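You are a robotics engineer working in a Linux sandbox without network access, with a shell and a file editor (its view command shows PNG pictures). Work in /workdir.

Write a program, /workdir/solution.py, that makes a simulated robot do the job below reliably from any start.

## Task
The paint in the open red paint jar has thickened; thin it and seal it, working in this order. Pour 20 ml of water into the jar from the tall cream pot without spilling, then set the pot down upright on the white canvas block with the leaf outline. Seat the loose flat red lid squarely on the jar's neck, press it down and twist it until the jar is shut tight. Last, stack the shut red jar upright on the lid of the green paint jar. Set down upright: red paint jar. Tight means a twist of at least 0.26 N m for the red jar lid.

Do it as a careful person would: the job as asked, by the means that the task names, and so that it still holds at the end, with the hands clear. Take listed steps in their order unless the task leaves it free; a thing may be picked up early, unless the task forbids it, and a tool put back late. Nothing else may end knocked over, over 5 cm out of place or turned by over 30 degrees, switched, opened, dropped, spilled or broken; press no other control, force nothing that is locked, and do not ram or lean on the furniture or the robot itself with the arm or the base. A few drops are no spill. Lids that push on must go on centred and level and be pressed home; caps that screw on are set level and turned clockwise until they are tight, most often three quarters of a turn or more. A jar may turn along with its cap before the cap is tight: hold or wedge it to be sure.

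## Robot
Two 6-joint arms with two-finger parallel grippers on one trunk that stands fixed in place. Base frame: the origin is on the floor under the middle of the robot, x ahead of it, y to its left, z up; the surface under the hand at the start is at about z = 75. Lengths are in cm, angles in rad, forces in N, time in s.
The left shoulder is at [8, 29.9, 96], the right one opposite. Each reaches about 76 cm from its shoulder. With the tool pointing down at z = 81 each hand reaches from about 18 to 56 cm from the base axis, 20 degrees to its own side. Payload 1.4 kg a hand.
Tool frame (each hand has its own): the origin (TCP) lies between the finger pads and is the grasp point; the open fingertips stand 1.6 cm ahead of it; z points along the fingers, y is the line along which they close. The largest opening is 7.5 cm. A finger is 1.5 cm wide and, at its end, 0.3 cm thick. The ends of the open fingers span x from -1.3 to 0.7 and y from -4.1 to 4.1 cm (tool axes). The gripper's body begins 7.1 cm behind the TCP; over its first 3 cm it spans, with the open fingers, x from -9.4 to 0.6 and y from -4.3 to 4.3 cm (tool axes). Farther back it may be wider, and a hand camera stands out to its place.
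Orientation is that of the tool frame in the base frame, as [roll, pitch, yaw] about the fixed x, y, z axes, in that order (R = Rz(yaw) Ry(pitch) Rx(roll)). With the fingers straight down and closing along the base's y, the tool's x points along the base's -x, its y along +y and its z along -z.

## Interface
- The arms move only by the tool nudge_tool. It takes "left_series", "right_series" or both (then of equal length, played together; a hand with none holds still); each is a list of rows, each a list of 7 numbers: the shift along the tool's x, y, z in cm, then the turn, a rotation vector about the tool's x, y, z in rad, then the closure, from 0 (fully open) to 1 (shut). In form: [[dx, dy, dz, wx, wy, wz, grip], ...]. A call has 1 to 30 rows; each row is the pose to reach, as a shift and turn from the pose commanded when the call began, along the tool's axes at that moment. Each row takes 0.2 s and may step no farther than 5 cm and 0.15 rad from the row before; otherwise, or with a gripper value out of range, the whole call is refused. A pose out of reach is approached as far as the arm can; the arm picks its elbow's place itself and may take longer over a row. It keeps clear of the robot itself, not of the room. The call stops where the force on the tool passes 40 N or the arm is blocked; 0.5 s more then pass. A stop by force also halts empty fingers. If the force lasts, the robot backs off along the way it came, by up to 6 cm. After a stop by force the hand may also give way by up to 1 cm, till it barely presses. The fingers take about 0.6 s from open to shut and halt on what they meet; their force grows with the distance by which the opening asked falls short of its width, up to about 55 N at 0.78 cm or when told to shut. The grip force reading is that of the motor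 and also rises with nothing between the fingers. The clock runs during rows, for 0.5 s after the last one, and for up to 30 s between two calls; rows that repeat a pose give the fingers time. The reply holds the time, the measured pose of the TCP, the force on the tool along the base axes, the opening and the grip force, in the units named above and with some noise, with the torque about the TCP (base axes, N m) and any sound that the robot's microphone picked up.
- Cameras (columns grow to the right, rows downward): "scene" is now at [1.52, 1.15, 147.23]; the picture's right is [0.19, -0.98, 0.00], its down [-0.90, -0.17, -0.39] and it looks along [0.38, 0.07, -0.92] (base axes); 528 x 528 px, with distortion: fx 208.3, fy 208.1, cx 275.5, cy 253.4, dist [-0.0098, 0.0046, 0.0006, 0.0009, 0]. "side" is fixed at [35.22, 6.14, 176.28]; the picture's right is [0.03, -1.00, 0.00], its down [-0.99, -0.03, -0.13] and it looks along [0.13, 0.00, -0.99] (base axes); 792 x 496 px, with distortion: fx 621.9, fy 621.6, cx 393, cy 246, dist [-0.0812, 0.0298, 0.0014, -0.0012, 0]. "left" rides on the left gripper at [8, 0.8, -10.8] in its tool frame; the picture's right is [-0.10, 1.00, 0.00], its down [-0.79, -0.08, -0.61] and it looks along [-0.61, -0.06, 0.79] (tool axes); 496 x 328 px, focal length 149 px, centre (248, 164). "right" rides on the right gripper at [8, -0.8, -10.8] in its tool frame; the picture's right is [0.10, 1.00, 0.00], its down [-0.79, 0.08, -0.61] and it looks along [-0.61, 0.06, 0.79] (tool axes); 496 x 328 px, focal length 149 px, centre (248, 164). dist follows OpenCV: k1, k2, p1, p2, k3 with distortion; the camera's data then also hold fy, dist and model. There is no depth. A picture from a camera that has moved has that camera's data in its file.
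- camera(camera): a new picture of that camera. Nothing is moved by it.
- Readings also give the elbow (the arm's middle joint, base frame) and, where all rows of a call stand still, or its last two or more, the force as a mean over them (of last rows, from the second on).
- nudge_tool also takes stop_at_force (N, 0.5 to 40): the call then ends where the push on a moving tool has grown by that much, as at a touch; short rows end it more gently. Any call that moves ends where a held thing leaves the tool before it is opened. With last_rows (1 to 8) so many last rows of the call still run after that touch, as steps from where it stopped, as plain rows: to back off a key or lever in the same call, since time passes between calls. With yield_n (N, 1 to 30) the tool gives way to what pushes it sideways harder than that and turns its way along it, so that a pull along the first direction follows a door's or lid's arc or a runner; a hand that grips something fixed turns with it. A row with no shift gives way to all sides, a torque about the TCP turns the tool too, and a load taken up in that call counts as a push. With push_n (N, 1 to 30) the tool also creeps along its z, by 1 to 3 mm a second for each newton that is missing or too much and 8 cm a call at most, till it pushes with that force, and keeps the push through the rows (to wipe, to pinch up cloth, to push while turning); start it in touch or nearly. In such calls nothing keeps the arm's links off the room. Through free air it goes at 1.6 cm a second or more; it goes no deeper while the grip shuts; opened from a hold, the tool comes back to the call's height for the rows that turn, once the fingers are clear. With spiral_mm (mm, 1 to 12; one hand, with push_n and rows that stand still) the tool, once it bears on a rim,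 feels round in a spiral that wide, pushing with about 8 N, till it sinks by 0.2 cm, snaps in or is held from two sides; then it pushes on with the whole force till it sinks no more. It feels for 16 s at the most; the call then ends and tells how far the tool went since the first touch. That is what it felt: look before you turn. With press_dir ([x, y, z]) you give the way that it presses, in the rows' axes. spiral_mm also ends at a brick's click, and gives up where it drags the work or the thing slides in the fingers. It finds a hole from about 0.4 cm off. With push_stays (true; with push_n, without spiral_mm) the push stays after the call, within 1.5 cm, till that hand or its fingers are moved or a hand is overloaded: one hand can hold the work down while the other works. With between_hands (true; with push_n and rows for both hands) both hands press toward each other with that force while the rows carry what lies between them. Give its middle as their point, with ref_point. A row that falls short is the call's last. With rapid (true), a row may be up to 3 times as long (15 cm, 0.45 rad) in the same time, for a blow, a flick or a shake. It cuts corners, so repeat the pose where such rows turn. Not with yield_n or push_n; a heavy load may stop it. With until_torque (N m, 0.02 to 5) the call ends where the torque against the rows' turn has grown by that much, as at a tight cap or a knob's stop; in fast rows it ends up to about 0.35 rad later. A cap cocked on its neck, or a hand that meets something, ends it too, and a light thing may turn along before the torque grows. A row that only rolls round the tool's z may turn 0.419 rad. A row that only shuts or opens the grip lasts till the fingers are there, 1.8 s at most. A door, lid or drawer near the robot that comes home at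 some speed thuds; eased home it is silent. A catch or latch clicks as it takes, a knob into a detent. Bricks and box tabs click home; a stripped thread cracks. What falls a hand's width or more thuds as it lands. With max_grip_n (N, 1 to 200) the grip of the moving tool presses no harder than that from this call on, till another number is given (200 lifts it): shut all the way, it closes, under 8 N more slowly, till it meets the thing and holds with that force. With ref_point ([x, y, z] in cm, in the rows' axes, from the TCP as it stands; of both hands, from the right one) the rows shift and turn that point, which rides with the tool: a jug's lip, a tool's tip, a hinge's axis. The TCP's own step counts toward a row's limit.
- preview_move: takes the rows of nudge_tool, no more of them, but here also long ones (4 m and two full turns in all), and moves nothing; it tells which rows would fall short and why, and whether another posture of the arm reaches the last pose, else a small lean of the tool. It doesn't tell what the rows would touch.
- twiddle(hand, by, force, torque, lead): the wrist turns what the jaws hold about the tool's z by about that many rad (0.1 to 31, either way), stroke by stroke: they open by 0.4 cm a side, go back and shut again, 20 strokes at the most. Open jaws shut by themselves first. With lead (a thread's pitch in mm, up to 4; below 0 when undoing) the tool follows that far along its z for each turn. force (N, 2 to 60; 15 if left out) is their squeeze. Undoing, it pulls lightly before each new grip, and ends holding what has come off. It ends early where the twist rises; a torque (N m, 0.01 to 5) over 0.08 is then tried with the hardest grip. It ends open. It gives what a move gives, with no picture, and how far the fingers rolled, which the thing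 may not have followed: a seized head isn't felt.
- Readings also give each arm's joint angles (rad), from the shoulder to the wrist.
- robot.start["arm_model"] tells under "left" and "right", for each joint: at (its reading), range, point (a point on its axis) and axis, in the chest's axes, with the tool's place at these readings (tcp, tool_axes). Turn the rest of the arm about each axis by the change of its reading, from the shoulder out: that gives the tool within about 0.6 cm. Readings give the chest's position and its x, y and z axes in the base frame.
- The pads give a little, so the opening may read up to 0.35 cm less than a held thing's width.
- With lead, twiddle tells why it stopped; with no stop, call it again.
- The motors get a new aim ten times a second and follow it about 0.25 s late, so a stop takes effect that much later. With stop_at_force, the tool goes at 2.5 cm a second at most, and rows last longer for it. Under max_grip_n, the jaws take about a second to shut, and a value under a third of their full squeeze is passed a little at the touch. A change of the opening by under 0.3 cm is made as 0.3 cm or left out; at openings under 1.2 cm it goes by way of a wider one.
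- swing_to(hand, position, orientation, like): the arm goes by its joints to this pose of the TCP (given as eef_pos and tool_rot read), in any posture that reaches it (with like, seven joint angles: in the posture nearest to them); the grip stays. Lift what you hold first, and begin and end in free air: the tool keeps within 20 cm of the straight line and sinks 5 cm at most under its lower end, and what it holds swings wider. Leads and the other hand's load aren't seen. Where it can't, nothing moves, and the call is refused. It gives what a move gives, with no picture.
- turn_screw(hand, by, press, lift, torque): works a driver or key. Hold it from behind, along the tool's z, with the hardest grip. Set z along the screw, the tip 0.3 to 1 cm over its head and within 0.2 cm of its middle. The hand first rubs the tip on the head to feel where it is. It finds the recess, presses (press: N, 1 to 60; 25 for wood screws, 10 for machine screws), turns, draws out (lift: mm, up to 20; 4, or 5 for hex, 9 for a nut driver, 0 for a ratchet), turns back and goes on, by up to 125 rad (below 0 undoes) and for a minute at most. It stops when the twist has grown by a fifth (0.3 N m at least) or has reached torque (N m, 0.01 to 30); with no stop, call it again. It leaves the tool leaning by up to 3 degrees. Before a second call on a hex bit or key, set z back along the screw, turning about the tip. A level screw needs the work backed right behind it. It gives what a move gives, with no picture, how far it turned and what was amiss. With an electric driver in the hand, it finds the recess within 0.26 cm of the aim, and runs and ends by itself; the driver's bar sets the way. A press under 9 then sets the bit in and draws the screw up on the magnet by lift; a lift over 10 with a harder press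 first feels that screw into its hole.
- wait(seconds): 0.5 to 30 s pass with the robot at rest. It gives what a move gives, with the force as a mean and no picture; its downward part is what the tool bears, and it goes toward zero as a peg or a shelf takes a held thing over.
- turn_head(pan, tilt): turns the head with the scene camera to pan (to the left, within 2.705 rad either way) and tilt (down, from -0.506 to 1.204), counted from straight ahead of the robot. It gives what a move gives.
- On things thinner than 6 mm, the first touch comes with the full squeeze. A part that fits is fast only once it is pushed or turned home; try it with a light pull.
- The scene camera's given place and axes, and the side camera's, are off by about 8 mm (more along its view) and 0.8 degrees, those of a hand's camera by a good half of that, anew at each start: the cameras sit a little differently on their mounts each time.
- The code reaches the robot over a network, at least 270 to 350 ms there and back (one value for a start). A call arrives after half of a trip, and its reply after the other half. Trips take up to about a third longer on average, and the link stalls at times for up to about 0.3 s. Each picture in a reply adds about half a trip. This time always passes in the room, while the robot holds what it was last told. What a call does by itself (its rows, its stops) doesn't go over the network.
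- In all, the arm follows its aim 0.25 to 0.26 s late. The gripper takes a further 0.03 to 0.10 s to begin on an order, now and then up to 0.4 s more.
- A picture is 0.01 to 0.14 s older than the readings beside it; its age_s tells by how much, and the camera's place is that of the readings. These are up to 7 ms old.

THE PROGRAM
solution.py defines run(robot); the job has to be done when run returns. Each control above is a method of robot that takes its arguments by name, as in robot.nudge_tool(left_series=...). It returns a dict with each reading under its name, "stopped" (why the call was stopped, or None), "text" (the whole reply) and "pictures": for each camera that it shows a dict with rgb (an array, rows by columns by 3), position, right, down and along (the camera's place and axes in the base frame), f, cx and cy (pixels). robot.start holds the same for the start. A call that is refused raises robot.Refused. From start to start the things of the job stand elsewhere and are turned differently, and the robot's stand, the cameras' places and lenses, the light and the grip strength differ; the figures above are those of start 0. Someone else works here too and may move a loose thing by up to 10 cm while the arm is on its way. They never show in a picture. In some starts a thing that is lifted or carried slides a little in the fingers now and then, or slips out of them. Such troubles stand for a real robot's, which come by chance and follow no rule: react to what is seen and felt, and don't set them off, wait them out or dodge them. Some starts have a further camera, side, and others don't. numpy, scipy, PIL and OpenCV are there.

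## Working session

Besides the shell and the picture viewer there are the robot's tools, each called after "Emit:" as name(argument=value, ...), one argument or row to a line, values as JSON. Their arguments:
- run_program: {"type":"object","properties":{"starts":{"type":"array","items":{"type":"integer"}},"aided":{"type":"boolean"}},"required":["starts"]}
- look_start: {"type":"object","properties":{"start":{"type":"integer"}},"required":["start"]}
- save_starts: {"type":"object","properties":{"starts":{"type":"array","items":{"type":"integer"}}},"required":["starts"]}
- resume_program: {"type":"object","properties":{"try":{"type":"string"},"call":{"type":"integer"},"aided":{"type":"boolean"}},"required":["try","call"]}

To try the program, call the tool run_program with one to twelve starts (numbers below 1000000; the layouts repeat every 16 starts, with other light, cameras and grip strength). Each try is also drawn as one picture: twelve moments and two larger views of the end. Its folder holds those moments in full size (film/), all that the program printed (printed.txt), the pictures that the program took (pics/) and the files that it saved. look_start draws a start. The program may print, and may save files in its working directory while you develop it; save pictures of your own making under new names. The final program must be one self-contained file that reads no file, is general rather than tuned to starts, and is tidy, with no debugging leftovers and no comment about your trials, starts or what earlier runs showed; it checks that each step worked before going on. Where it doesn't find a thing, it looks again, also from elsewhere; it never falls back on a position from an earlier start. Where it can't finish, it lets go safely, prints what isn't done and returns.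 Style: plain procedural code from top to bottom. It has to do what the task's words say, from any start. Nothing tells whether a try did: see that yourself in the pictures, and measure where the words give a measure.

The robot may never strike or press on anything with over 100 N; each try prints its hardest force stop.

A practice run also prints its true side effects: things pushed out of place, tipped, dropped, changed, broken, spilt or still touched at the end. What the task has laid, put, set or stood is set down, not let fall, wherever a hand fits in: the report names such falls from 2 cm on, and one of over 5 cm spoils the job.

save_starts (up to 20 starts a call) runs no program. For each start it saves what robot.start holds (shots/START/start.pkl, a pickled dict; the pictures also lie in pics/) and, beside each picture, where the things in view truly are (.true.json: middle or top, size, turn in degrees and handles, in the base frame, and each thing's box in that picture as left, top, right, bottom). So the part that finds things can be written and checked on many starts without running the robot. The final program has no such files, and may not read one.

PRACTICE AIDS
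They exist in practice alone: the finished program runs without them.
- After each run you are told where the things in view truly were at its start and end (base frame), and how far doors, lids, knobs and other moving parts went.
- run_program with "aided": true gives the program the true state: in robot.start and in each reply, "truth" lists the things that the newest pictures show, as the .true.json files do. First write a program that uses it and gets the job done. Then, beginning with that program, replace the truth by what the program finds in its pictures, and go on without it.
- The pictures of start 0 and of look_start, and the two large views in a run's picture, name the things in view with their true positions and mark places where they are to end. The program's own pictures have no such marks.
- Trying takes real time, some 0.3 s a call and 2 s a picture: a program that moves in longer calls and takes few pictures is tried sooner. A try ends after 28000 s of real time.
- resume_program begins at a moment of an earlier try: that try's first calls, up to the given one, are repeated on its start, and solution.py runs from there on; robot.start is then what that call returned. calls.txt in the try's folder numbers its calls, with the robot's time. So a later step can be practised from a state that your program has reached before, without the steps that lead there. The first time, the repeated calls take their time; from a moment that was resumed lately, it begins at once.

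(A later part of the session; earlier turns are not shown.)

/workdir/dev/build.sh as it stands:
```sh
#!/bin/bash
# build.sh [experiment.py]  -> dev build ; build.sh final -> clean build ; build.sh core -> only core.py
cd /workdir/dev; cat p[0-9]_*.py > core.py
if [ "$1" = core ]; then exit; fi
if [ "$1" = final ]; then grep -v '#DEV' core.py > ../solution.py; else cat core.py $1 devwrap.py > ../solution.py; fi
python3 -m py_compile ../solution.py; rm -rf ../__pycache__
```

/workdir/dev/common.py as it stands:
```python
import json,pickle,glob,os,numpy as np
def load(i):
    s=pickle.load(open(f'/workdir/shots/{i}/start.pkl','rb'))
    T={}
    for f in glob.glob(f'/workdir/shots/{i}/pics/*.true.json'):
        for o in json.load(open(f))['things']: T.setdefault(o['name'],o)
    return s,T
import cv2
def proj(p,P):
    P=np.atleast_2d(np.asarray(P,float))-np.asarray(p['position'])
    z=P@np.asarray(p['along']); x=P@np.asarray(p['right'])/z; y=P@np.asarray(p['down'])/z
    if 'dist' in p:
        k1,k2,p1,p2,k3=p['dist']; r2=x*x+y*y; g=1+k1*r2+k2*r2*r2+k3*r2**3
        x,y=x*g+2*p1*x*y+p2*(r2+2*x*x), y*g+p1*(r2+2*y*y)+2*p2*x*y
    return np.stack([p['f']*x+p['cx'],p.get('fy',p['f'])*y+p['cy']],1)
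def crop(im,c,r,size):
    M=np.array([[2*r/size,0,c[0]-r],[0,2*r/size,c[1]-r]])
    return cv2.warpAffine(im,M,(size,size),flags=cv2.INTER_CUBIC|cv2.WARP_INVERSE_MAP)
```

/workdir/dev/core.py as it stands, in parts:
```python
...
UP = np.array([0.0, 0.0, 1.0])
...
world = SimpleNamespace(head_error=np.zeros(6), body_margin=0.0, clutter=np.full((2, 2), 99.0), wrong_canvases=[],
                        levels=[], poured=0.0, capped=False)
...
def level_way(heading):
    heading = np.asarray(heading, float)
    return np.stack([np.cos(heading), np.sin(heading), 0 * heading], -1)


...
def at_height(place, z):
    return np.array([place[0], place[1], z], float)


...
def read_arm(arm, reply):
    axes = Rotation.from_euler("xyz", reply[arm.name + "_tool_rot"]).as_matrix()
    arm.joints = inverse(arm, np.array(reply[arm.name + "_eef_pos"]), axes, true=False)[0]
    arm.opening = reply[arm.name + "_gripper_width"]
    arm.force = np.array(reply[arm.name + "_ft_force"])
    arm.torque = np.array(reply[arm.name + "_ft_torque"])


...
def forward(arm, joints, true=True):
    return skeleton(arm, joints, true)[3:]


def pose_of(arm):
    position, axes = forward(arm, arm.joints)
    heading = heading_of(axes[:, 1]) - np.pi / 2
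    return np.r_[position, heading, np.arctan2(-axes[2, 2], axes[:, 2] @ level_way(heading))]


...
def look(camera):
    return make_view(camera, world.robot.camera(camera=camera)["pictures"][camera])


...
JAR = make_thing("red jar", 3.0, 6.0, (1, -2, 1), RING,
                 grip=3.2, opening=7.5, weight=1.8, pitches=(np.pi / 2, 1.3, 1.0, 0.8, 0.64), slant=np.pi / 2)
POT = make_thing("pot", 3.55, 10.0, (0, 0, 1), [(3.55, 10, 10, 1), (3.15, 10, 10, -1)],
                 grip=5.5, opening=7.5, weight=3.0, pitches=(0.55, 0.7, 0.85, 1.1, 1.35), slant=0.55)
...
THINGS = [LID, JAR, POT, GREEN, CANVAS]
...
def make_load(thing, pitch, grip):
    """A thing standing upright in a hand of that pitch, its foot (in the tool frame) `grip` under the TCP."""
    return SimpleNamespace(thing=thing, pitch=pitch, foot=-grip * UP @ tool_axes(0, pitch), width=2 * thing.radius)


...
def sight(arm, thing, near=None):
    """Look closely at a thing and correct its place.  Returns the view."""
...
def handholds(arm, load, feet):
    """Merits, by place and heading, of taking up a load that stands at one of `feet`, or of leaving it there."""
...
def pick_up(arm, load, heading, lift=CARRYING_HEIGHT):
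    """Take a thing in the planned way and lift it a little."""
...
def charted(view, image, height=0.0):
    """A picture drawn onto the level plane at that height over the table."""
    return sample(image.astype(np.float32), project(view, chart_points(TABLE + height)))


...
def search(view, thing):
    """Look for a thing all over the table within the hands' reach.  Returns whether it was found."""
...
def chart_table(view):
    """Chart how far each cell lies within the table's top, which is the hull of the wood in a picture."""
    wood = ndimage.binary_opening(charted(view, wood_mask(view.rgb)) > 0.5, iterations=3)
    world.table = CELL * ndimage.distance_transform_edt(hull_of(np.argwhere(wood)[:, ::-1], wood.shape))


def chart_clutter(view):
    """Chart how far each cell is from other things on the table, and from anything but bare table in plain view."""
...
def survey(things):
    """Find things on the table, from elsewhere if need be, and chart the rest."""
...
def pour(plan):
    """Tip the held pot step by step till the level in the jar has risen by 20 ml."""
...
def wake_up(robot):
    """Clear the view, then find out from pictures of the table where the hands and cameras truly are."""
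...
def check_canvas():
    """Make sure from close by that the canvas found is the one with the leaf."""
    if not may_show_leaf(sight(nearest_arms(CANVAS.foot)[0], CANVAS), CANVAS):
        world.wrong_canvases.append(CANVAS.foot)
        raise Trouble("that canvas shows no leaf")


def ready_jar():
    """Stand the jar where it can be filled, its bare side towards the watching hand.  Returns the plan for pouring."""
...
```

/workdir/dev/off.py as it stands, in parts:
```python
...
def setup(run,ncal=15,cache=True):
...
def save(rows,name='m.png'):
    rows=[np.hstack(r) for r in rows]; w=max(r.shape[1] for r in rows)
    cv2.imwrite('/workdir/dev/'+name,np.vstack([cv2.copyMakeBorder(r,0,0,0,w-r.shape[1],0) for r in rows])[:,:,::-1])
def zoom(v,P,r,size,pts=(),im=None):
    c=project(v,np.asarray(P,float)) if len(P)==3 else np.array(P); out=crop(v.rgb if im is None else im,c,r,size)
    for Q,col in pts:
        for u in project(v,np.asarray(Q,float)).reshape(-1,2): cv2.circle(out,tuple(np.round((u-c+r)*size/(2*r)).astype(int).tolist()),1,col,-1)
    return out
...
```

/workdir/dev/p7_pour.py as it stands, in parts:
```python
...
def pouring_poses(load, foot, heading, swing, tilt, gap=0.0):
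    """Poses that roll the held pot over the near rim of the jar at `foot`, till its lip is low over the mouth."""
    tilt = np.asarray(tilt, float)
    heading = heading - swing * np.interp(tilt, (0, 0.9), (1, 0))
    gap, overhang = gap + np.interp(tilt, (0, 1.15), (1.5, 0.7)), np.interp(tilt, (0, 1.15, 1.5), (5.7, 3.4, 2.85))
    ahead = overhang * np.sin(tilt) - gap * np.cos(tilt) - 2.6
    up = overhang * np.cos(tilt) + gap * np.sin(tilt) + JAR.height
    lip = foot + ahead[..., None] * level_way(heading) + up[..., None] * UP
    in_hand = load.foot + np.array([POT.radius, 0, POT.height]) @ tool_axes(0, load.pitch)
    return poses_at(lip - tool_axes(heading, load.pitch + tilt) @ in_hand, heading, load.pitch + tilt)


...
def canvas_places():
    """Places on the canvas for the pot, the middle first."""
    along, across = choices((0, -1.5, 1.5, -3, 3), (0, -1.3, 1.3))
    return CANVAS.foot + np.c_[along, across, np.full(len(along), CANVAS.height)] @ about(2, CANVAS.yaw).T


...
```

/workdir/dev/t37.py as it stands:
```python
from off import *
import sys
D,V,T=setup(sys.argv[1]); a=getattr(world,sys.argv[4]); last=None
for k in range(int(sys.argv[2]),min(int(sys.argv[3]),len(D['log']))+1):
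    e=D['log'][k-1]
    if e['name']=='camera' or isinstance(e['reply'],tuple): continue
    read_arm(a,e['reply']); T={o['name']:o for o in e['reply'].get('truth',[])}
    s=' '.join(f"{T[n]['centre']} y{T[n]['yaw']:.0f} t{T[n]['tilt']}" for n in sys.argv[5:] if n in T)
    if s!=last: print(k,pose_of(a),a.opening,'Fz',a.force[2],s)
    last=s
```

```bash
cd /workdir/dev; python3 t37.py 038_start99 177 184 left 'red jar lid' 'red paint jar'; echo; python3 t37.py 038_start99 244 253 left 'red jar lid' 'red paint jar'; echo;  python3 t37.py 038_start100 298 307 left 'red jar lid' 'red paint jar'; echo; python3 t37.py 038_start96 216 225 left 'red jar lid' 'red paint jar'; echo; python3 t37.py 038_start98 167 176 left 'red jar lid' 'red paint jar';echo; python3 t37.py 038_start101 166 189 left 'red jar lid' 'red paint jar'; python3 - <<'E'
import pickle
D=pickle.load(open('/workdir/runs/038_start99/log.pkl','rb'))
for k in (183,249,250): print(D['log'][k-1]['reply']['text'][:600]); print([o for o in D['log'][k-1]['reply']['truth'] if 'red' in o['name']])
E
```

```text
177 [30.28 10.56 82.86  1.01  1.57] 4.93 Fz 7.2 [31.2, 10.1, 81.7] y-102 t0 [31.2, 9.8, 78.0] y12 t1
179 [30.27 10.4  83.34  1.01  1.57] 4.93 Fz -0.1 [31.3, 10.1, 82.1] y-102 t0 [31.2, 9.9, 78.0] y12 t0
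180 [30.41 10.22 83.36  1.01  1.57] 4.93 Fz -0.8 [31.4, 9.9, 82.0] y-102 t1 [31.2, 9.9, 78.0] y12 t0
181 [30.29 10.34 83.34  1.01  1.57] 4.93 Fz -1.0 [31.3, 10.0, 82.1] y-102 t0 [31.2, 9.9, 78.0] y12 t0
182 [30.42 10.32 82.92  1.01  1.57] 4.93 Fz 4.5 [31.4, 9.9, 81.7] y-102 t0 [31.2, 9.9, 78.0] y12 t0
183 [30.38 10.38 82.89  1.02  1.57] 4.93 Fz 7.3 [31.3, 9.9, 81.7] y-102 t0 [31.2, 9.9, 78.0] y12 t1

244 [30.27 10.44 82.87  1.02  1.57] 4.93 Fz 6.0 [31.2, 10.0, 81.7] y-102 t1 [31.2, 9.8, 78.0] y12 t0
245 [30.26 10.39 82.93  1.02  1.57] 4.93 Fz 1.4 [31.2, 9.9, 81.7] y-101 t1 [31.2, 9.8, 78.0] y12 t0
246 [30.28 10.31 83.35  1.01  1.57] 4.93 Fz -0.1 [31.3, 10.0, 82.1] y-102 t0 [31.2, 9.8, 78.0] y12 t0
247 [30.39 10.13 83.32  1.01  1.56] 4.93 Fz -0.5 [31.4, 9.8, 82.1] y-102 t0 [31.2, 9.8, 78.0] y12 t0
248 [30.39 10.21 83.32  1.01  1.57] 4.93 Fz -1.4 [31.3, 9.8, 82.0] y-102 t1 [31.2, 9.8, 78.0] y12 t0
249 [30.14 10.24 82.52  1.01  1.57] 4.93 Fz 0.8 [31.1, 9.9, 81.3] y-102 t0 [31.2, 9.8, 78.0] y12 t0
250 [30.06 10.52 82.17  1.01  1.56] 4.93 Fz 3.3 [31.0, 10.2, 81.0] y-102 t1 [31.0, 10.2, 78.0] y12 t1
252 [29.82 10.04 82.1  -1.88  1.56] 4.93 Fz 7.9 [31.1, 10.2, 80.8] y93 t0 [31.1, 10.2, 78.0] y-50 t0
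253 [29.65 10.14 82.05 -2.38  1.56] 4.93 Fz 7.0 [31.1, 10.2, 80.8] y64 t0 [31.1, 10.2, 78.0] y-50 t0

298 [35.9   8.05 82.69  1.06  1.57] 4.96 Fz 6.1 [34.9, 8.1, 81.7] y-29 t1 [35.2, 8.1, 78.0] y3 t0
300 [36.02  8.08 83.1   1.07  1.57] 4.96 Fz 0.3 [35.0, 8.1, 82.0] y-29 t0 [35.2, 8.1, 78.0] y3 t0
301 [36.25  7.96 83.16  1.07  1.57] 4.96 Fz -0.2 [35.2, 8.0, 82.1] y-29 t1 [35.2, 8.1, 78.0] y3 t0
302 [36.19  8.1  83.18  1.07  1.57] 4.96 Fz -2.0 [35.1, 8.1, 82.1] y-29 t0 [35.2, 8.1, 78.0] y3 t0
303 [36.19  7.95 82.63  1.07  1.57] 4.96 Fz 0.2 [35.2, 8.1, 81.6] y-29 t0 [35.2, 8.1, 78.0] y3 t0
304 [35.92  8.28 82.    1.07  1.56] 4.96 Fz 3.7 [34.9, 8.4, 81.0] y-29 t1 [34.9, 8.4, 78.0] y3 t1
306 [36.15  8.54 81.99 -1.82  1.59] 4.96 Fz 8.8 [35.3, 9.2, 80.9] y166 t1 [35.3, 9.2, 78.0] y-94 t0
307 [35.93  8.18 81.97 -2.32  1.58] 4.96 Fz 8.1 [35.2, 8.8, 80.9] y137 t0 [35.2, 8.8, 78.0] y-111 t0

216 [37.32  4.04 82.7   1.02  1.57] 4.96 Fz 7.5 [36.6, 5.0, 81.7] y-102 t1 [37.0, 5.3, 78.0] y96 t0
218 [37.96  4.23 83.4   1.02  1.57] 4.96 Fz 0.5 [37.1, 5.2, 82.3] y-102 t1 [37.0, 5.3, 78.0] y96 t0
219 [37.87  4.11 83.28  1.01  1.57] 4.96 Fz 0.9 [37.1, 5.2, 82.2] y-102 t1 [37.0, 5.3, 78.0] y96 t0
220 [37.61  4.5  82.96  1.02  1.57] 4.96 Fz -0.1 [36.8, 5.5, 81.9] y-101 t1 [37.0, 5.3, 78.0] y96 t0
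221 [37.74  4.17 82.8   1.02  1.58] 4.96 Fz 2.4 [37.0, 5.2, 81.7] y-102 t1 [36.9, 5.3, 78.0] y96 t1
222 [37.52  4.42 82.05  1.01  1.57] 4.96 Fz 4.5 [36.8, 5.5, 81.0] y-102 t1 [36.7, 5.5, 78.0] y96 t1
224 [37.23  4.36 81.92 -1.88  1.57] 4.96 Fz 7.2 [36.7, 5.6, 80.9] y93 t0 [36.7, 5.6, 78.0] y14 t0
225 [37.43  4.58 81.85 -2.37  1.57] 4.96 Fz 7.6 [36.9, 5.7, 80.8] y64 t0 [36.9, 5.7, 78.0] y2 t0

calibration: 105 pairs of pictures agree within 0.52 px
167 [31.55  7.52 82.87  0.99  1.57] 4.96 Fz 4.3 [30.6, 7.5, 81.7] y-84 t1 [31.4, 7.1, 78.0] y4 t0
169 [32.18  7.09 83.18  0.99  1.57] 4.96 Fz 0.4 [31.2, 7.1, 81.9] y-84 t0 [31.4, 7.1, 78.0] y4 t0
170 [32.44  6.96 83.28  0.99  1.57] 4.96 Fz -2.5 [31.4, 7.0, 82.0] y-84 t1 [31.4, 7.1, 78.0] y4 t0
171 [32.3   6.89 83.62  0.98  1.57] 4.96 Fz -1.8 [31.4, 7.0, 82.4] y-84 t1 [31.4, 7.1, 78.0] y4 t0
172 [32.28  7.12 82.61  0.99  1.57] 4.96 Fz 1.5 [31.3, 7.1, 81.4] y-83 t1 [31.4, 7.1, 78.0] y4 t0
173 [32.21  7.44 82.16  1.    1.56] 4.96 Fz 3.5 [31.2, 7.4, 81.0] y-83 t1 [31.2, 7.4, 78.0] y4 t1
175 [32.15  7.41 82.14 -1.83  1.57] 4.96 Fz 6.3 [31.5, 7.9, 80.9] y116 t0 [31.5, 7.9, 78.0] y-71 t0
176 [31.89  7.32 82.08 -2.41  1.56] 4.96 Fz 7.5 [31.3, 7.7, 80.8] y82 t0 [31.3, 7.7, 78.0] y-84 t0

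calibration: 101 pairs of pictures agree within 0.55 px
166 [37.08  4.59 82.8   1.03  1.57] 4.94 Fz 5.4 [37.0, 4.7, 81.7] y179 t0 [37.8, 4.3, 78.0] y132 t0
168 [37.72  4.15 83.35  1.03  1.57] 4.94 Fz 0.1 [37.6, 4.2, 82.2] y179 t0 [37.8, 4.3, 78.0] y132 t0
169 [37.84  4.13 82.84  1.03  1.57] 4.94 Fz 3.2 [37.7, 4.2, 81.7] y179 t0 [37.9, 4.3, 78.0] y132 t0
172 [37.61  4.34 83.07  1.04  1.57] 4.94 Fz -4.0 [37.4, 4.4, 81.8] y179 t1 [37.8, 4.3, 78.0] y132 t0
173 [37.83  3.99 83.53  1.03  1.57] 4.94 Fz -1.6 [37.7, 4.2, 82.3] y179 t0 [37.8, 4.3, 78.0] y132 t0
174 [37.74  4.19 83.34  1.02  1.57] 4.94 Fz 0.7 [37.6, 4.3, 82.2] y179 t0 [37.8, 4.3, 78.0] y132 t0
175 [37.74  4.22 82.87  1.03  1.57] 4.94 Fz 4.4 [37.6, 4.3, 81.7] y179 t0 [37.9, 4.3, 78.0] y132 t0
178 [37.74  4.04 83.25  1.03  1.57] 4.94 Fz -0.8 [37.7, 4.2, 82.1] y179 t1 [37.9, 4.3, 78.0] y132 t0
179 [37.79  3.91 82.86  1.03  1.57] 4.94 Fz 2.8 [37.7, 4.1, 81.7] y179 t0 [37.9, 4.3, 78.0] y132 t0
181 [37.82  3.93 82.85  1.03  1.58] 4.94 Fz 2.6 [37.7, 4.0, 81.7] y179 t0 [37.9, 4.3, 78.0] y132 t0
182 [37.7   4.42 83.3   1.03  1.56] 4.94 Fz -2.1 [37.5, 4.4, 82.1] y179 t1 [37.9, 4.3, 78.0] y132 t0
183 [38.09  4.1  83.44  1.03  1.58] 4.94 Fz -0.5 [37.9, 4.1, 82.3] y179 t1 [37.9, 4.3, 78.0] y132 t0
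184 [37.92  4.29 83.5   1.03  1.57] 4.94 Fz 0.0 [37.8, 4.3, 82.3] y179 t0 [37.9, 4.3, 78.0] y132 t0
185 [37.87  4.04 82.84  1.02  1.57] 4.94 Fz 3.8 [37.8, 4.2, 81.7] y179 t0 [37.9, 4.3, 78.0] y132 t0
186 [37.7   4.33 82.12  1.03  1.57] 4.94 Fz 3.9 [37.6, 4.5, 81.0] y179 t1 [37.5, 4.5, 78.0] y132 t1
187 [37.7   4.39 82.05  1.03  1.56] 4.94 Fz 8.6 [37.6, 4.4, 81.0] y179 t1 [37.5, 4.5, 78.0] y132 t1
188 [37.53  4.67 82.02 -1.79  1.57] 4.94 Fz 7.4 [37.4, 4.9, 80.8] y18 t0 [37.4, 4.9, 78.0] y94 t0
189 [37.57  4.7  81.92 -2.37  1.57] 4.94 Fz 6.0 [37.5, 4.9, 80.8] y-15 t0 [37.5, 4.9, 78.0] y92 t0
time_s: 357.0
left_eef_pos: [31.38, 9.49, 83.2]
left_tool_rot: [-3.086, -0.021, -2.103]
left_ft_force: [0.6, 0.2, 7.3]
left_mean force: [0.59, -0.95, 6.43]
left_ft_torque: [0.07, 0.12, 0.0]
left_gripper_width: 4.93
left_gripper_force: 51.1
left_joint angles: [0.534, 0.309, 0.0, 2.094, 0.682, 1.55, 1.573]
left_elbow: [14.59, 24.89, 121.2]
right_eef_pos: [22.44, -44.09, 98.36]
right_tool_rot: [3.119, 0.36, 2.442]
right_ft_force: [1.5, -0.2, 0.3]
right_mean force: [0.83, -0.21, 0.21]
right_ft_torque: [-0.04, -0.01, 0.03]
right_gripper_width: 7.5
right_gripper_force: 0.1
right_joint angles: [-0.72
[{'name': 'red paint jar', 'centre': [31.2, 9.9, 78.0], 'size': [6.0, 6.0, 6.0], 'yaw': 12.0, 'tilt': 1, 'foot_top_z': [75.0, 81.1]}, {'name': 'red jar lid', 'centre': [31.3, 9.9, 81.7], 'size': [5.1, 5.1, 1.4], 'yaw': -102.0, 'tilt': 0, 'foot_top_z': [81.0, 82.4]}]
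time_s: 445.9
left_eef_pos: [31.13, 9.33, 82.82]
left_tool_rot: [-3.091, -0.021, -2.11]
left_ft_force: [-1.1, 0.2, 0.8]
left_ft_torque: [0.0, 0.03, 0.03]
left_gripper_width: 4.93
left_gripper_force: 51.3
left_joint angles: [0.541, 0.318, 0.0, 2.1, 0.675, 1.55, 1.574]
left_elbow: [14.81, 24.7, 121.09]
right_eef_pos: [22.37, -44.06, 98.31]
right_tool_rot: [3.119, 0.36, 2.442]
right_ft_force: [0.4, -0.3, 0.5]
right_ft_torque: [0.02, 0.0, 0.01]
right_gripper_width: 7.5
right_gripper_force: 0.0
right_joint angles: [-0.73, -0.384, 0.0, 2.119, 1.047, 1.538, -0.026]
right_elbow: [0.11, -24.7, 120.52]

[{'name': 'red paint jar', 'centre': [31.2, 9.8, 78.0], 'size': [6.0, 6.0, 6.0], 'yaw': 12.0, 'tilt': 0, 'foot_top_z': [75.0, 81.0]}, {'name': 'red jar lid', 'centre': [31.1, 9.9, 81.3], 'size': [5.1, 5.1, 1.4], 'yaw': -102.0, 'tilt': 0, 'foot_top_z': [80.6, 82.0]}]
time_s: 447.4
left_eef_pos: [31.06, 9.61, 82.46]
left_tool_rot: [-3.101, -0.007, -2.11]
left_ft_force: [-1.6, 1.3, 3.3]
left_mean force: [-2.08, 1.59, 4.46]
left_ft_torque: [-0.02, -0.02, 0.02]
left_gripper_width: 4.93
left_gripper_force: 50.9
left_joint angles: [0.543, 0.325, 0.0, 2.103, 0.674, 1.564, 1.574]
left_elbow: [14.91, 24.61, 121.01]
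right_eef_pos: [22.37, -44.06, 98.31]
right_tool_rot: [3.119, 0.36, 2.442]
right_ft_force: [0.7, 0.4, 0.0]
right_mean force: [0.35, -0.09, 0.21]
right_ft_torque: [0.01, -0.02, 0.02]
right_gripper_width: 7.5
right_gripper_force: 0.0
right_joint angles: [-
[{'name': 'red paint jar', 'centre': [31.0, 10.2, 78.0], 'size': [6.0, 6.0, 6.0], 'yaw': 12.0, 'tilt': 1, 'foot_top_z': [75.0, 81.1]}, {'name': 'red jar lid', 'centre': [31.0, 10.2, 81.0], 'size': [5.1, 5.1, 1.4], 'yaw': -102.0, 'tilt': 1, 'foot_top_z': [80.2, 81.7]}]
```

```bash
cd /workdir/dev; cat > t43.py <<'E'
# true lip place against the jar during the pour
from off import *
import sys,re
for run in sys.argv[1:]:
    D,V,T=setup(run)
    txt=open(f'/workdir/runs/{run}/printed.txt').read()
    print(run, re.findall(r'ring .*',txt), re.findall(r'pot shift .*',txt))
    T={o['name']:o for o in D['start'].get('truth',[])}; Ts=[]
    for e in D['log']:
        if not isinstance(e['reply'],tuple): T=dict(T); T.update({o['name']:o for o in e['reply'].get('truth',[])})
        Ts.append(T)
    for m in re.finditer(r'#(\d+) tilt (\S+) is (\S+).*poured (\S+)',txt):
            k=int(m[1]); T=Ts[k]; r=D['log'][k-1]['reply']
            for a in world.arms: read_arm(a,r)
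            a=max(world.arms,key=lambda a:a.opening); h=pose_of(a)[3]
            P=T['brush pot']; t=np.radians(P['tilt']); w=level_way(h); n=level_way(h+np.pi/2)
            ax=np.cos(t)*UP+np.sin(t)*w; dn=np.cos(t)*w-np.sin(t)*UP
            lip=np.array(P['centre'])+5*ax+3.55*dn-at_height(T['red paint jar']['centre'],81)
            print(k,m[3],'true tilt %.3f'%t,'lip ahead %.2f aside %.2f up %.2f'%(lip@w,lip@n,lip[2]),'poured',m[4],'roll %.3f'%forward(a,a.joints)[1][2,1])
E
python3 t43.py 038_start96 038_start97 038_start98 038_start99 038_start100 038_start101 2>&1 | cut -c1-170
```

```text
038_start96 ['ring 0.20 -0.26 0.55 0.98'] ['pot shift [-0.35  0.    0.  ] score 0.41']
113 1.228 true tilt 1.222 lip ahead 0.36 aside -0.21 up 1.87 poured 0.2 roll 0.005
116 1.271 true tilt 1.274 lip ahead 0.42 aside -0.11 up 1.47 poured 0.2 roll 0.003
119 1.311 true tilt 1.309 lip ahead 0.33 aside -0.25 up 1.47 poured 3.1 roll -0.003
122 1.349 true tilt 1.344 lip ahead 0.33 aside -0.13 up 1.47 poured 12.7 roll 0.001
125 1.379 true tilt 1.379 lip ahead 0.32 aside -0.14 up 1.07 poured 23.0 roll 0.003
calibration: 101 pairs of pictures agree within 0.55 px
038_start97 ['ring 0.26 0.04 0.25 0.57', 'ring the pot to [ 17.9 -45.2  76.6]', 'ring the pot to [ 18.7 -45.   76.6]', 'ring the pot to [ 18.7 -45.   76.6]', 'ring the po
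87 1.234 true tilt 1.239 lip ahead 0.25 aside 0.29 up 1.17 poured 0.1 roll 0.008
90 1.274 true tilt 1.274 lip ahead 0.28 aside 0.08 up 1.47 poured 7.4 roll 0.007
93 1.305 true tilt 1.257 lip ahead 0.32 aside -0.05 up 1.67 poured 8.1 roll -0.005
96 1.347 true tilt 1.292 lip ahead 0.32 aside 0.01 up 1.47 poured 8.5 roll 0.001
99 1.385 true tilt 1.326 lip ahead 0.38 aside 0.03 up 1.57 poured 18.0 roll -0.001
102 1.395 true tilt 1.344 lip ahead 0.36 aside -0.11 up 1.17 poured 21.3 roll -0.006
038_start98 ['ring 0.08 -0.44 0.48 0.86'] ['pot shift [-0.25 -0.   -0.2 ] score 0.42']
111 1.228 true tilt 1.222 lip ahead 0.07 aside -0.20 up 1.67 poured 0.1 roll 0.000
114 1.272 true tilt 1.274 lip ahead 0.14 aside -0.09 up 1.47 poured 0.1 roll -0.001
117 1.313 true tilt 1.309 lip ahead 0.05 aside -0.18 up 1.27 poured 8.3 roll 0.005
120 1.346 true tilt 1.344 lip ahead 0.13 aside -0.11 up 1.37 poured 18.0 roll 0.000
123 1.355 true tilt 1.361 lip ahead 0.07 aside -0.20 up 1.07 poured 22.9 roll -0.006
038_start99 ['ring 0.08 -0.22 0.34 0.67'] ['pot shift [-0.35  0.    0.3 ] score 0.50']
108 1.227 true tilt 1.222 lip ahead 0.53 aside 0.13 up 1.77 poured -0.1 roll 0.012
111 1.267 true tilt 1.257 lip ahead 0.48 aside -0.10 up 1.87 poured -0.5 roll -0.003
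114 1.311 true tilt 1.309 lip ahead 0.40 aside 0.25 up 1.37 poured 2.6 roll 0.006
117 1.353 true tilt 1.344 lip ahead 0.47 aside 0.01 up 1.57 poured 8.2 roll 0.004
120 1.393 true tilt 1.396 lip ahead 0.44 aside -0.15 up 1.37 poured 16.6 roll -0.007
123 1.396 true tilt 1.396 lip ahead 0.47 aside 0.17 up 1.27 poured 15.8 roll 0.009
126 1.406 true tilt 1.414 lip ahead 0.53 aside -0.23 up 1.28 poured 24.2 roll -0.007
038_start100 ['ring 0.32 -0.42 0.27 0.42'] ['pot shift [-0.25 -0.   -0.2 ] score 0.51']
145 1.226 true tilt 1.222 lip ahead 0.42 aside -0.32 up 1.77 poured -0.8 roll -0.009
148 1.270 true tilt 1.274 lip ahead 0.40 aside -0.24 up 1.57 poured -0.4 roll 0.001
151 1.305 true tilt 1.309 lip ahead 0.27 aside -0.16 up 1.07 poured -1.0 roll 0.001
154 1.357 true tilt 1.361 lip ahead 0.35 aside -0.25 up 1.37 poured 11.2 roll 0.001
157 1.378 true tilt 1.379 lip ahead 0.39 aside -0.18 up 0.97 poured 16.0 roll 0.002
160 1.385 true tilt 1.379 lip ahead 0.45 aside -0.26 up 1.27 poured 18.8 roll 0.002
038_start101 ['ring 0.50 -0.10 0.55 0.99'] ['pot shift [-0.2   0.    0.05] score 0.56']
110 1.227 true tilt 1.222 lip ahead 0.22 aside -0.21 up 1.77 poured 0.1 roll -0.005
113 1.269 true tilt 1.257 lip ahead 0.09 aside -0.16 up 1.87 poured -0.3 roll 0.005
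116 1.309 true tilt 1.309 lip ahead 0.05 aside -0.20 up 1.37 poured 2.9 roll 0.004
119 1.351 true tilt 1.344 lip ahead 0.05 aside -0.16 up 1.27 poured 9.9 roll 0.000
122 1.380 true tilt 1.379 lip ahead 0.09 aside -0.31 up 1.37 poured 15.9 roll 0.002
125 1.396 true tilt 1.396 lip ahead -0.09 aside -0.28 up 1.07 poured 19.6 roll -0.005
```

```bash
cd /workdir/dev; cat > t44.py <<'E'
from off import *
import sys,re
run=sys.argv[1]; D,V,T=setup(run)
txt=open(f'/workdir/runs/{run}/printed.txt').read()
ks=[int(k) for k in re.findall(r'#(\d+) level',txt)]
vs=[v for v in V if v.call in ks][-8:]
ims=[zoom(v,at_height(v.truth['red paint jar']['centre'],79.5),55,400) for v in vs]
while len(ims)%4: ims.append(ims[0]*0)
save([ims[i:i+4] for i in range(0,len(ims),4)])
E
python3 t44.py 038_start101; ls ../runs/038_start101/film
```

```text
00_0s.png
01_18s.png
02_40s.png
03_76s.png
04_108s.png
05_141s.png
06_186s.png
07_235s.png
08_297s.png
09_414s.png
10_511s.png
11_606s.png
```

View /workdir/dev/m.png

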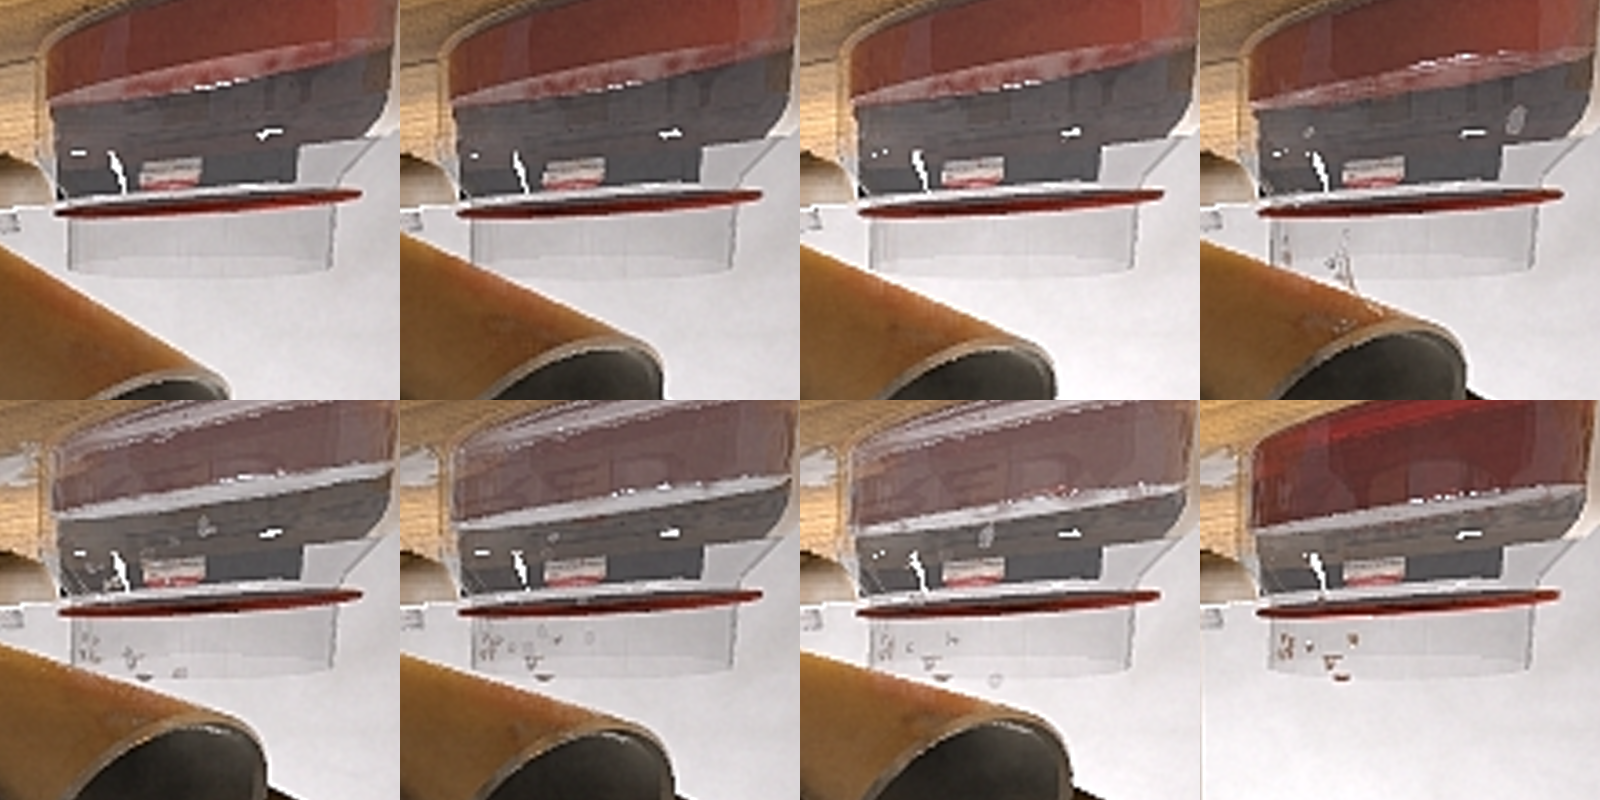

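```bash
cd /workdir/dev; sed -i 's/np.interp(tilt, (0, 1.15, 1.5), (5.7, 3.4, 2.85))/np.interp(tilt, (0, 1.15, 1.5), (5.7, 4.15, 3.45))/' p7_pour.py; cat > e16.py <<'E'
REPLAY=('038_start101',100)
_pause=pause
def pause(s=0.5):
    if s==2.5:
        for _ in range(5): look('left')
        return _pause(0.5)
    _pause(s)
def experiment(robot):
    wake_up(robot); survey(THINGS); check_canvas(); plan=ready_jar(); sight(plan.pourer,JAR); pick_up(plan.pourer,plan.load,plan.taking); pour(plan)
E
cat x0.py e16.py > e.py; ./build.sh e.py; sed -n 96,104p ../runs/038_start101/calls.txt | cut -c1-150
```

```text
96 215.2 s nudge_tool
97 222.3 s nudge_tool
98 223.3 s nudge_tool
99 225.2 s wait
100 225.4 s camera
101 230.6 s nudge_tool
102 232.0 s wait
103 232.3 s camera
104 234.2 s nudge_tool
```

Emit:
resume_program(
  try="038_start101",
  call=100,
  aided=true,
)

```text
start 101: the program ran to its end; ended at 300 s after 65 calls; force stops 0; side effects: brush pot is still touched; picture: runs/039_start101/film.png
truly, at the start (base frame, cm): brush pot middle [43.2, -9.7, 80.0], turned 160.0 degrees; red paint jar middle [46.5, 13.8, 78.0], turned -79.0 degrees; leaf canvas block middle [49.4, -25.4, 75.8], turned -2.0 degrees; green paint jar middle [67.8, -3.0, 78.0], turned -45.0 degrees; red jar lid middle [46.8, 5.0, 75.7], turned 180.0 degrees
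truly, at the end (base frame, cm): brush pot middle [42.2, -2.8, 82.0], turned -115.0 degrees; red paint jar middle [37.8, 4.3, 78.0], turned 132.0 degrees; leaf canvas block middle [49.4, -25.4, 75.8], turned -2.0 degrees; green paint jar middle [67.8, -3.0, 78.0], turned -45.0 degrees; red jar lid middle [46.8, 5.0, 75.7], turned 180.0 degrees; green jar lid middle [67.8, -3.0, 80.6], turned -45.0 degrees; juice cup middle [68.6, -26.0, 79.9], turned 180.0 degrees; yellow jar lid middle [77.8, -4.2, 80.6], turned -36.0 degrees; yellow paint jar middle [77.8, -4.2, 78.0], turned -36.0 degrees; sponge middle [58.0, 52.0, 76.6]
#100 ring 0.50 -0.10 0.55 0.99
#103 (8.4/1.9) #103 level 1.79 poured 0.0
#103 pot shift [-0.25 -0.    0.05] score 0.45
#113 tilt 1.230 is 1.227 #114 (7.1/1.8) #114 level 1.77 poured -0.2
#121 tilt 1.270 is 1.271 #122 (6.3/1.4) #122 level 1.79 poured 0.1
#129 tilt 1.310 is 1.308 #130 (7.9/1.1) #130 level 2.04 poured 6.1
#137 tilt 1.350 is 1.351 #138 (9.6/0.9) #138 level 2.44 poured 15.8
#145 tilt 1.362 is 1.364 #146 (10.6/0.4) #146 level 2.54 poured 18.2
#153 tilt 1.368 is 1.364 #154 (11.1/0.8) #154 level 2.53 poured 18.1
#161 tilt 1.374 is 1.379 #162 (11.2/0.7) #162 level 2.64 poured 20.6
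#164 (10.4/0.7) #164 level 2.70 poured 22.0
#164 poured 22 ml
#165 cpu 18
```

```bash
cd /workdir/dev; cat > t45.py <<'E'
from off import *
import sys,re
run=sys.argv[1]; D,V,T=setup(run)
vs=[v for v in V if int(sys.argv[2])<=v.call<=int(sys.argv[3]) and v.arm]
ims=[]
for v in vs:
    im=zoom(v,at_height(v.truth['red paint jar']['centre'],81),42,300)[::-1,::-1].copy(); cv2.putText(im,str(v.call),(2,295),0,.5,(0,0,255),1); ims.append(im)
while len(ims)%6: ims.append(ims[0]*0)
save([ims[i:i+6] for i in range(0,len(ims),6)])
E
python3 t45.py 039_start101 124 162; python3 t43.py 039_start101
```

```text
calibration: 101 pairs of pictures agree within 0.55 px
039_start101 ['ring 0.50 -0.10 0.55 0.99'] ['pot shift [-0.25 -0.    0.05] score 0.45']
113 1.227 true tilt 1.222 lip ahead 0.79 aside -0.11 up 1.77 poured -0.2 roll 0.006
121 1.271 true tilt 1.257 lip ahead 0.80 aside -0.20 up 1.67 poured 0.1 roll 0.001
129 1.308 true tilt 1.309 lip ahead 0.77 aside -0.12 up 1.87 poured 6.1 roll 0.004
137 1.351 true tilt 1.344 lip ahead 0.67 aside -0.43 up 1.57 poured 15.8 roll -0.011
145 1.364 true tilt 1.361 lip ahead 0.71 aside -0.21 up 1.57 poured 18.2 roll -0.000
153 1.364 true tilt 1.361 lip ahead 0.71 aside -0.21 up 1.47 poured 18.1 roll 0.001
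161 1.379 true tilt 1.379 lip ahead 0.53 aside -0.19 up 1.37 poured 20.6 roll 0.003
```

View /workdir/dev/m.png

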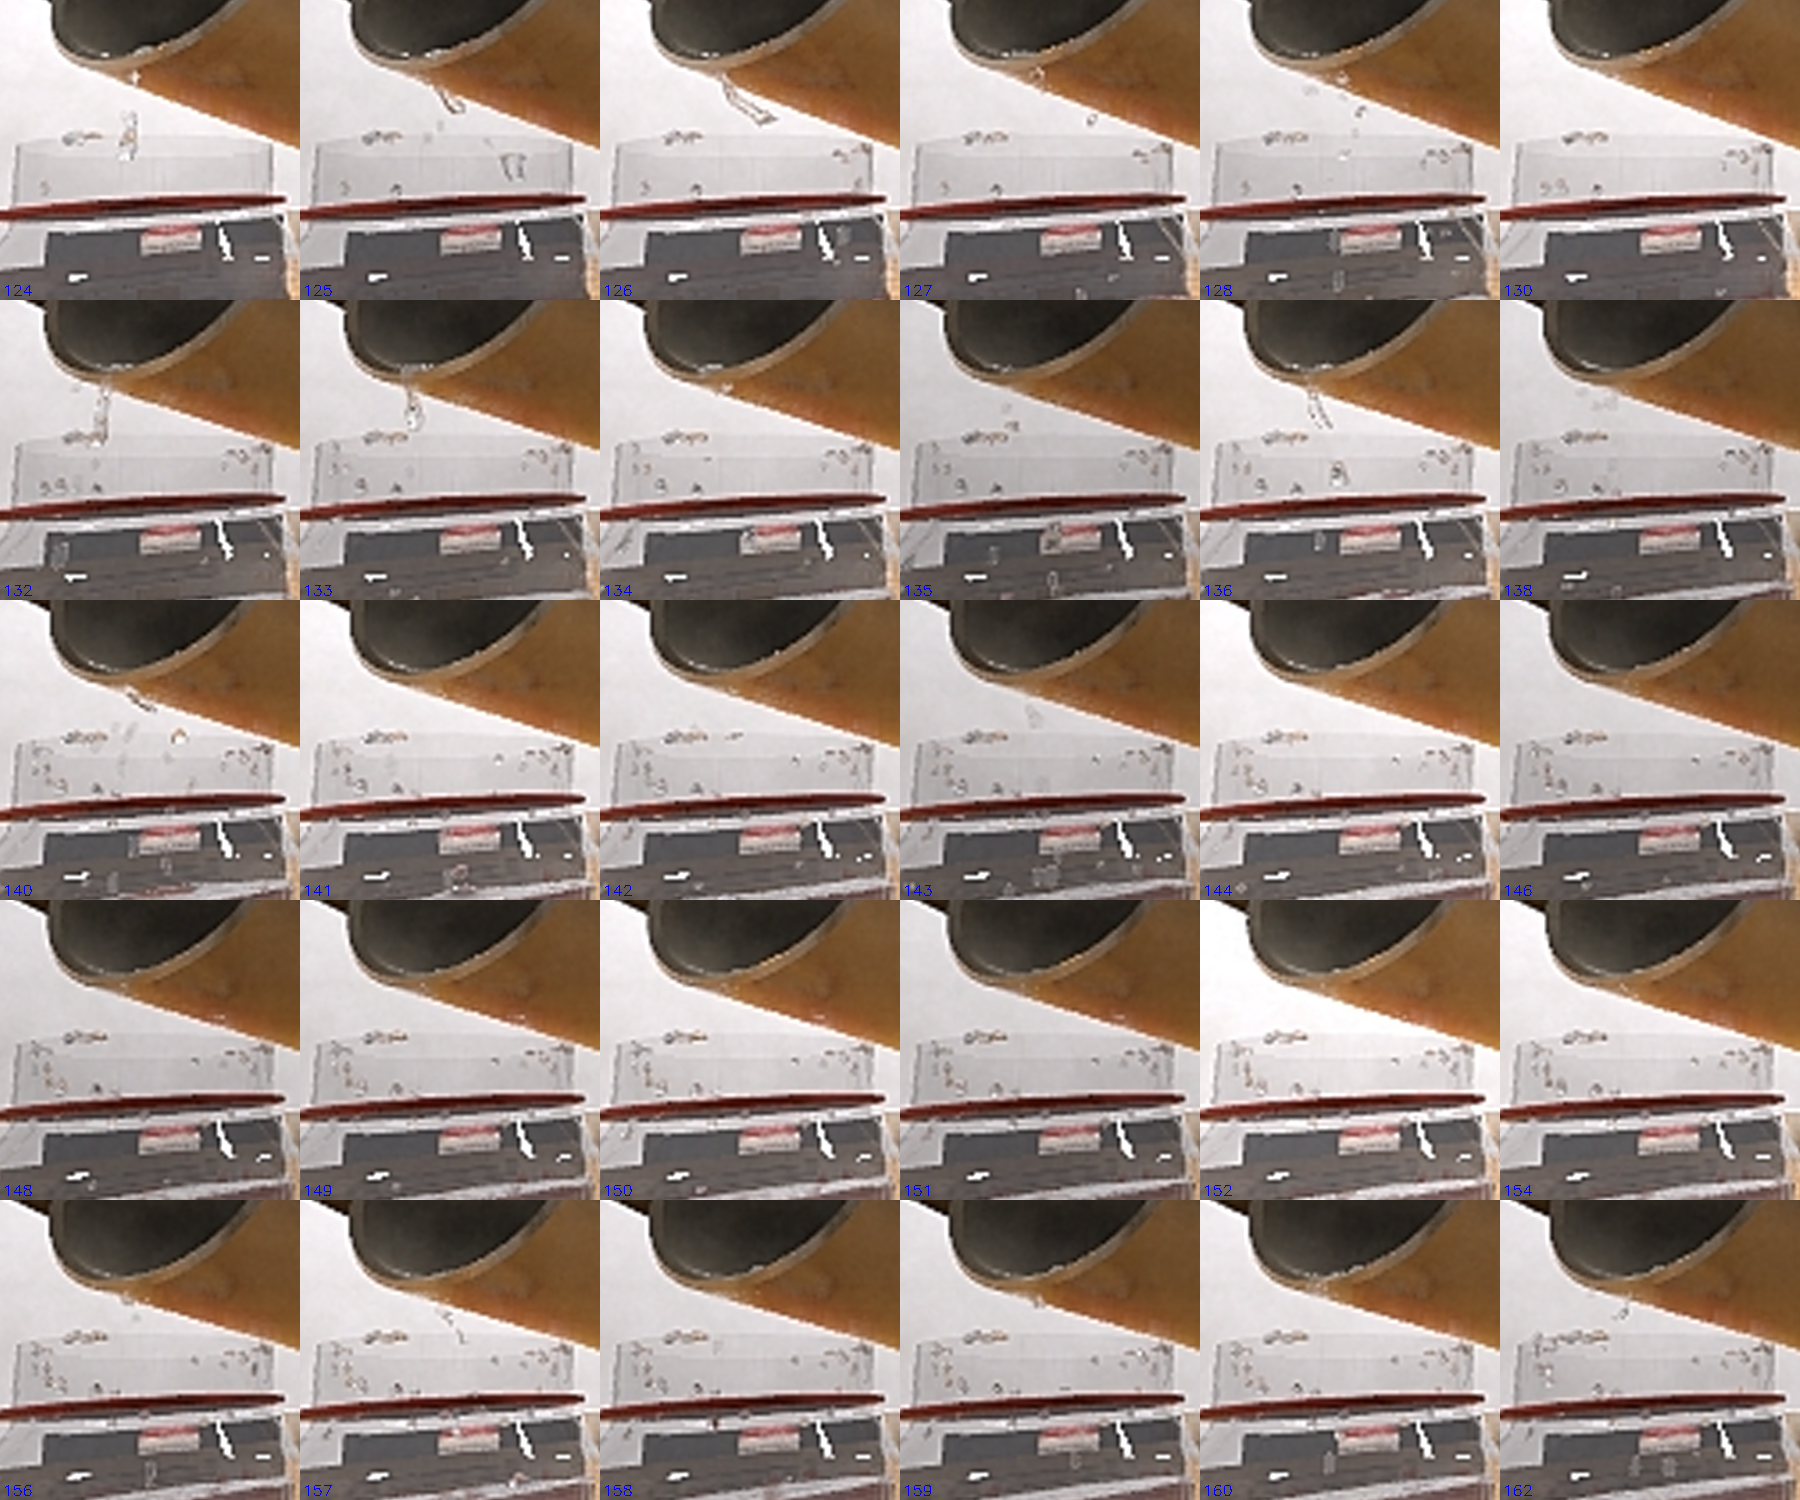

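```bash
cd /workdir/dev; sed -i 's/np.interp(tilt, (0, 1.15), (1.5, 0.7)), np.interp(tilt, (0, 1.15, 1.5), (5.7, 4.15, 3.45))/np.interp(tilt, (0, 1.15), (1.5, 0.55)), np.interp(tilt, (0, 1.15, 1.5), (5.7, 3.7, 3.2))/' p7_pour.py; ./build.sh core
cat > t46.py <<'E'
from off import *
import sys
run=sys.argv[1]; D,V,T=setup(run); v=V[0]
for a in world.arms: read_arm(a,D['log'][v.call-2]['reply'])
chart_table(v); print([search(v,t) for t in THINGS]); chart_clutter(v)
for t in THINGS: print(t.name,t.foot,t.yaw)
im=charted(v,v.rgb).astype(np.uint8); im2=im.copy(); im2[world.clutter<0.2]=(0,0,255); im3=im.copy(); im3[world.bare>6.5]=(0,255,0)
save([[cv2.resize(i[::-1,::-1],None,fx=1.3,fy=1.3) for i in (im,im2,im3)]])
for a in world.arms:
  for p in POT.pitches+(np.pi/2,):
    l=make_load(POT,p,POT.grip); print(a.name,p,'take',handholds(a,l,[POT.foot]).max().round(2),'leave',handholds(a,l,canvas_places()).max(1))
E
python3 t46.py 038_start97
```

```text
[True, True, True, True, True]
red lid [27.81 -6.59 75.  ] 0.0
red jar [40.67 -1.   75.  ] 0.0
pot [ 29.92 -19.61  75.  ] 0.0
green jar [ 37.23 -27.29  75.  ] 0.0
leaf canvas [ 18.67 -45.    75.  ] -2.0943951023931953
left 0.55 take 1.88 leave [-8.8 -8.8 -8.8 -8.8 -8.8 -8.8 -8.8 -8.8 -8.8 -8.8 -8.8 -8.8 -8.8 -8.8 -8.8]
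left 0.7 take 2.19 leave [-8.8 -8.8 -8.8 -8.8 -8.8 -8.8 -8.8 -8.8 -8.8 -8.8 -8.8 -8.8 -8.8 -8.8 -8.8]
left 0.85 take 2.19 leave [-8.8 -8.8 -8.8 -8.8 -8.8 -8.8 -8.8 -8.8 -8.8 -8.8 -8.8 -8.8 -8.8 -8.8 -8.8]
left 1.1 take 2.19 leave [-8.8 -8.8 -8.8 -8.8 -8.8 -8.8 -8.8 -8.8 -8.8 -8.8 -8.8 -8.8 -8.8 -8.8 -8.8]
left 1.35 take -8.81 leave [-8.8 -8.8 -8.8 -8.8 -8.8 -8.8 -8.8 -8.8 -8.8 -8.8 -8.8 -8.8 -8.8 -8.8 -8.8]
left 1.5707963267948966 take -8.81 leave [-8.8 -8.8 -8.8 -8.8 -8.8 -8.8 -8.8 -8.8 -8.8 -8.8 -8.8 -8.8 -8.8 -8.8 -8.8]
right 0.55 take 1.52 leave [-8.8  -8.81 -8.81 -8.8  -8.8  -8.8  -8.81 -8.81 -8.8  -8.8  -8.8  -8.81 -8.8  -8.8  -8.81]
right 0.7 take 1.78 leave [-8.8  -8.81 -8.81 -8.8  -8.8  -8.8  -8.81 -8.81 -8.8  -8.8  -8.8  -8.81 -8.8  -8.8  -8.81]
right 0.85 take 1.92 leave [-8.8  -8.81 -8.81 -8.8  -8.8  -8.8  -8.81 -8.81 -8.8  -8.8  -8.8  -8.81 -8.8  -8.8  -8.81]
right 1.1 take 2.03 leave [-8.8  -8.81 -8.81 -8.8  -8.8  -8.8  -8.81 -8.81 -8.8  -8.8  -8.8  -8.81 -8.8  -8.8  -8.81]
right 1.35 take 2.08 leave [-8.8  -8.81 -8.81 -8.8  -8.8  -8.8  -8.81 -8.81 -8.8  -8.8  -8.8  -8.81 -8.8  -8.8  -8.81]
right 1.5707963267948966 take 2.11 leave [-8.8  -8.81 -8.81 -8.8  -8.8  -8.8  -8.81 -8.81 -8.8  -8.8  -8.8  -8.81 -8.8  -8.8  -8.81]
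```

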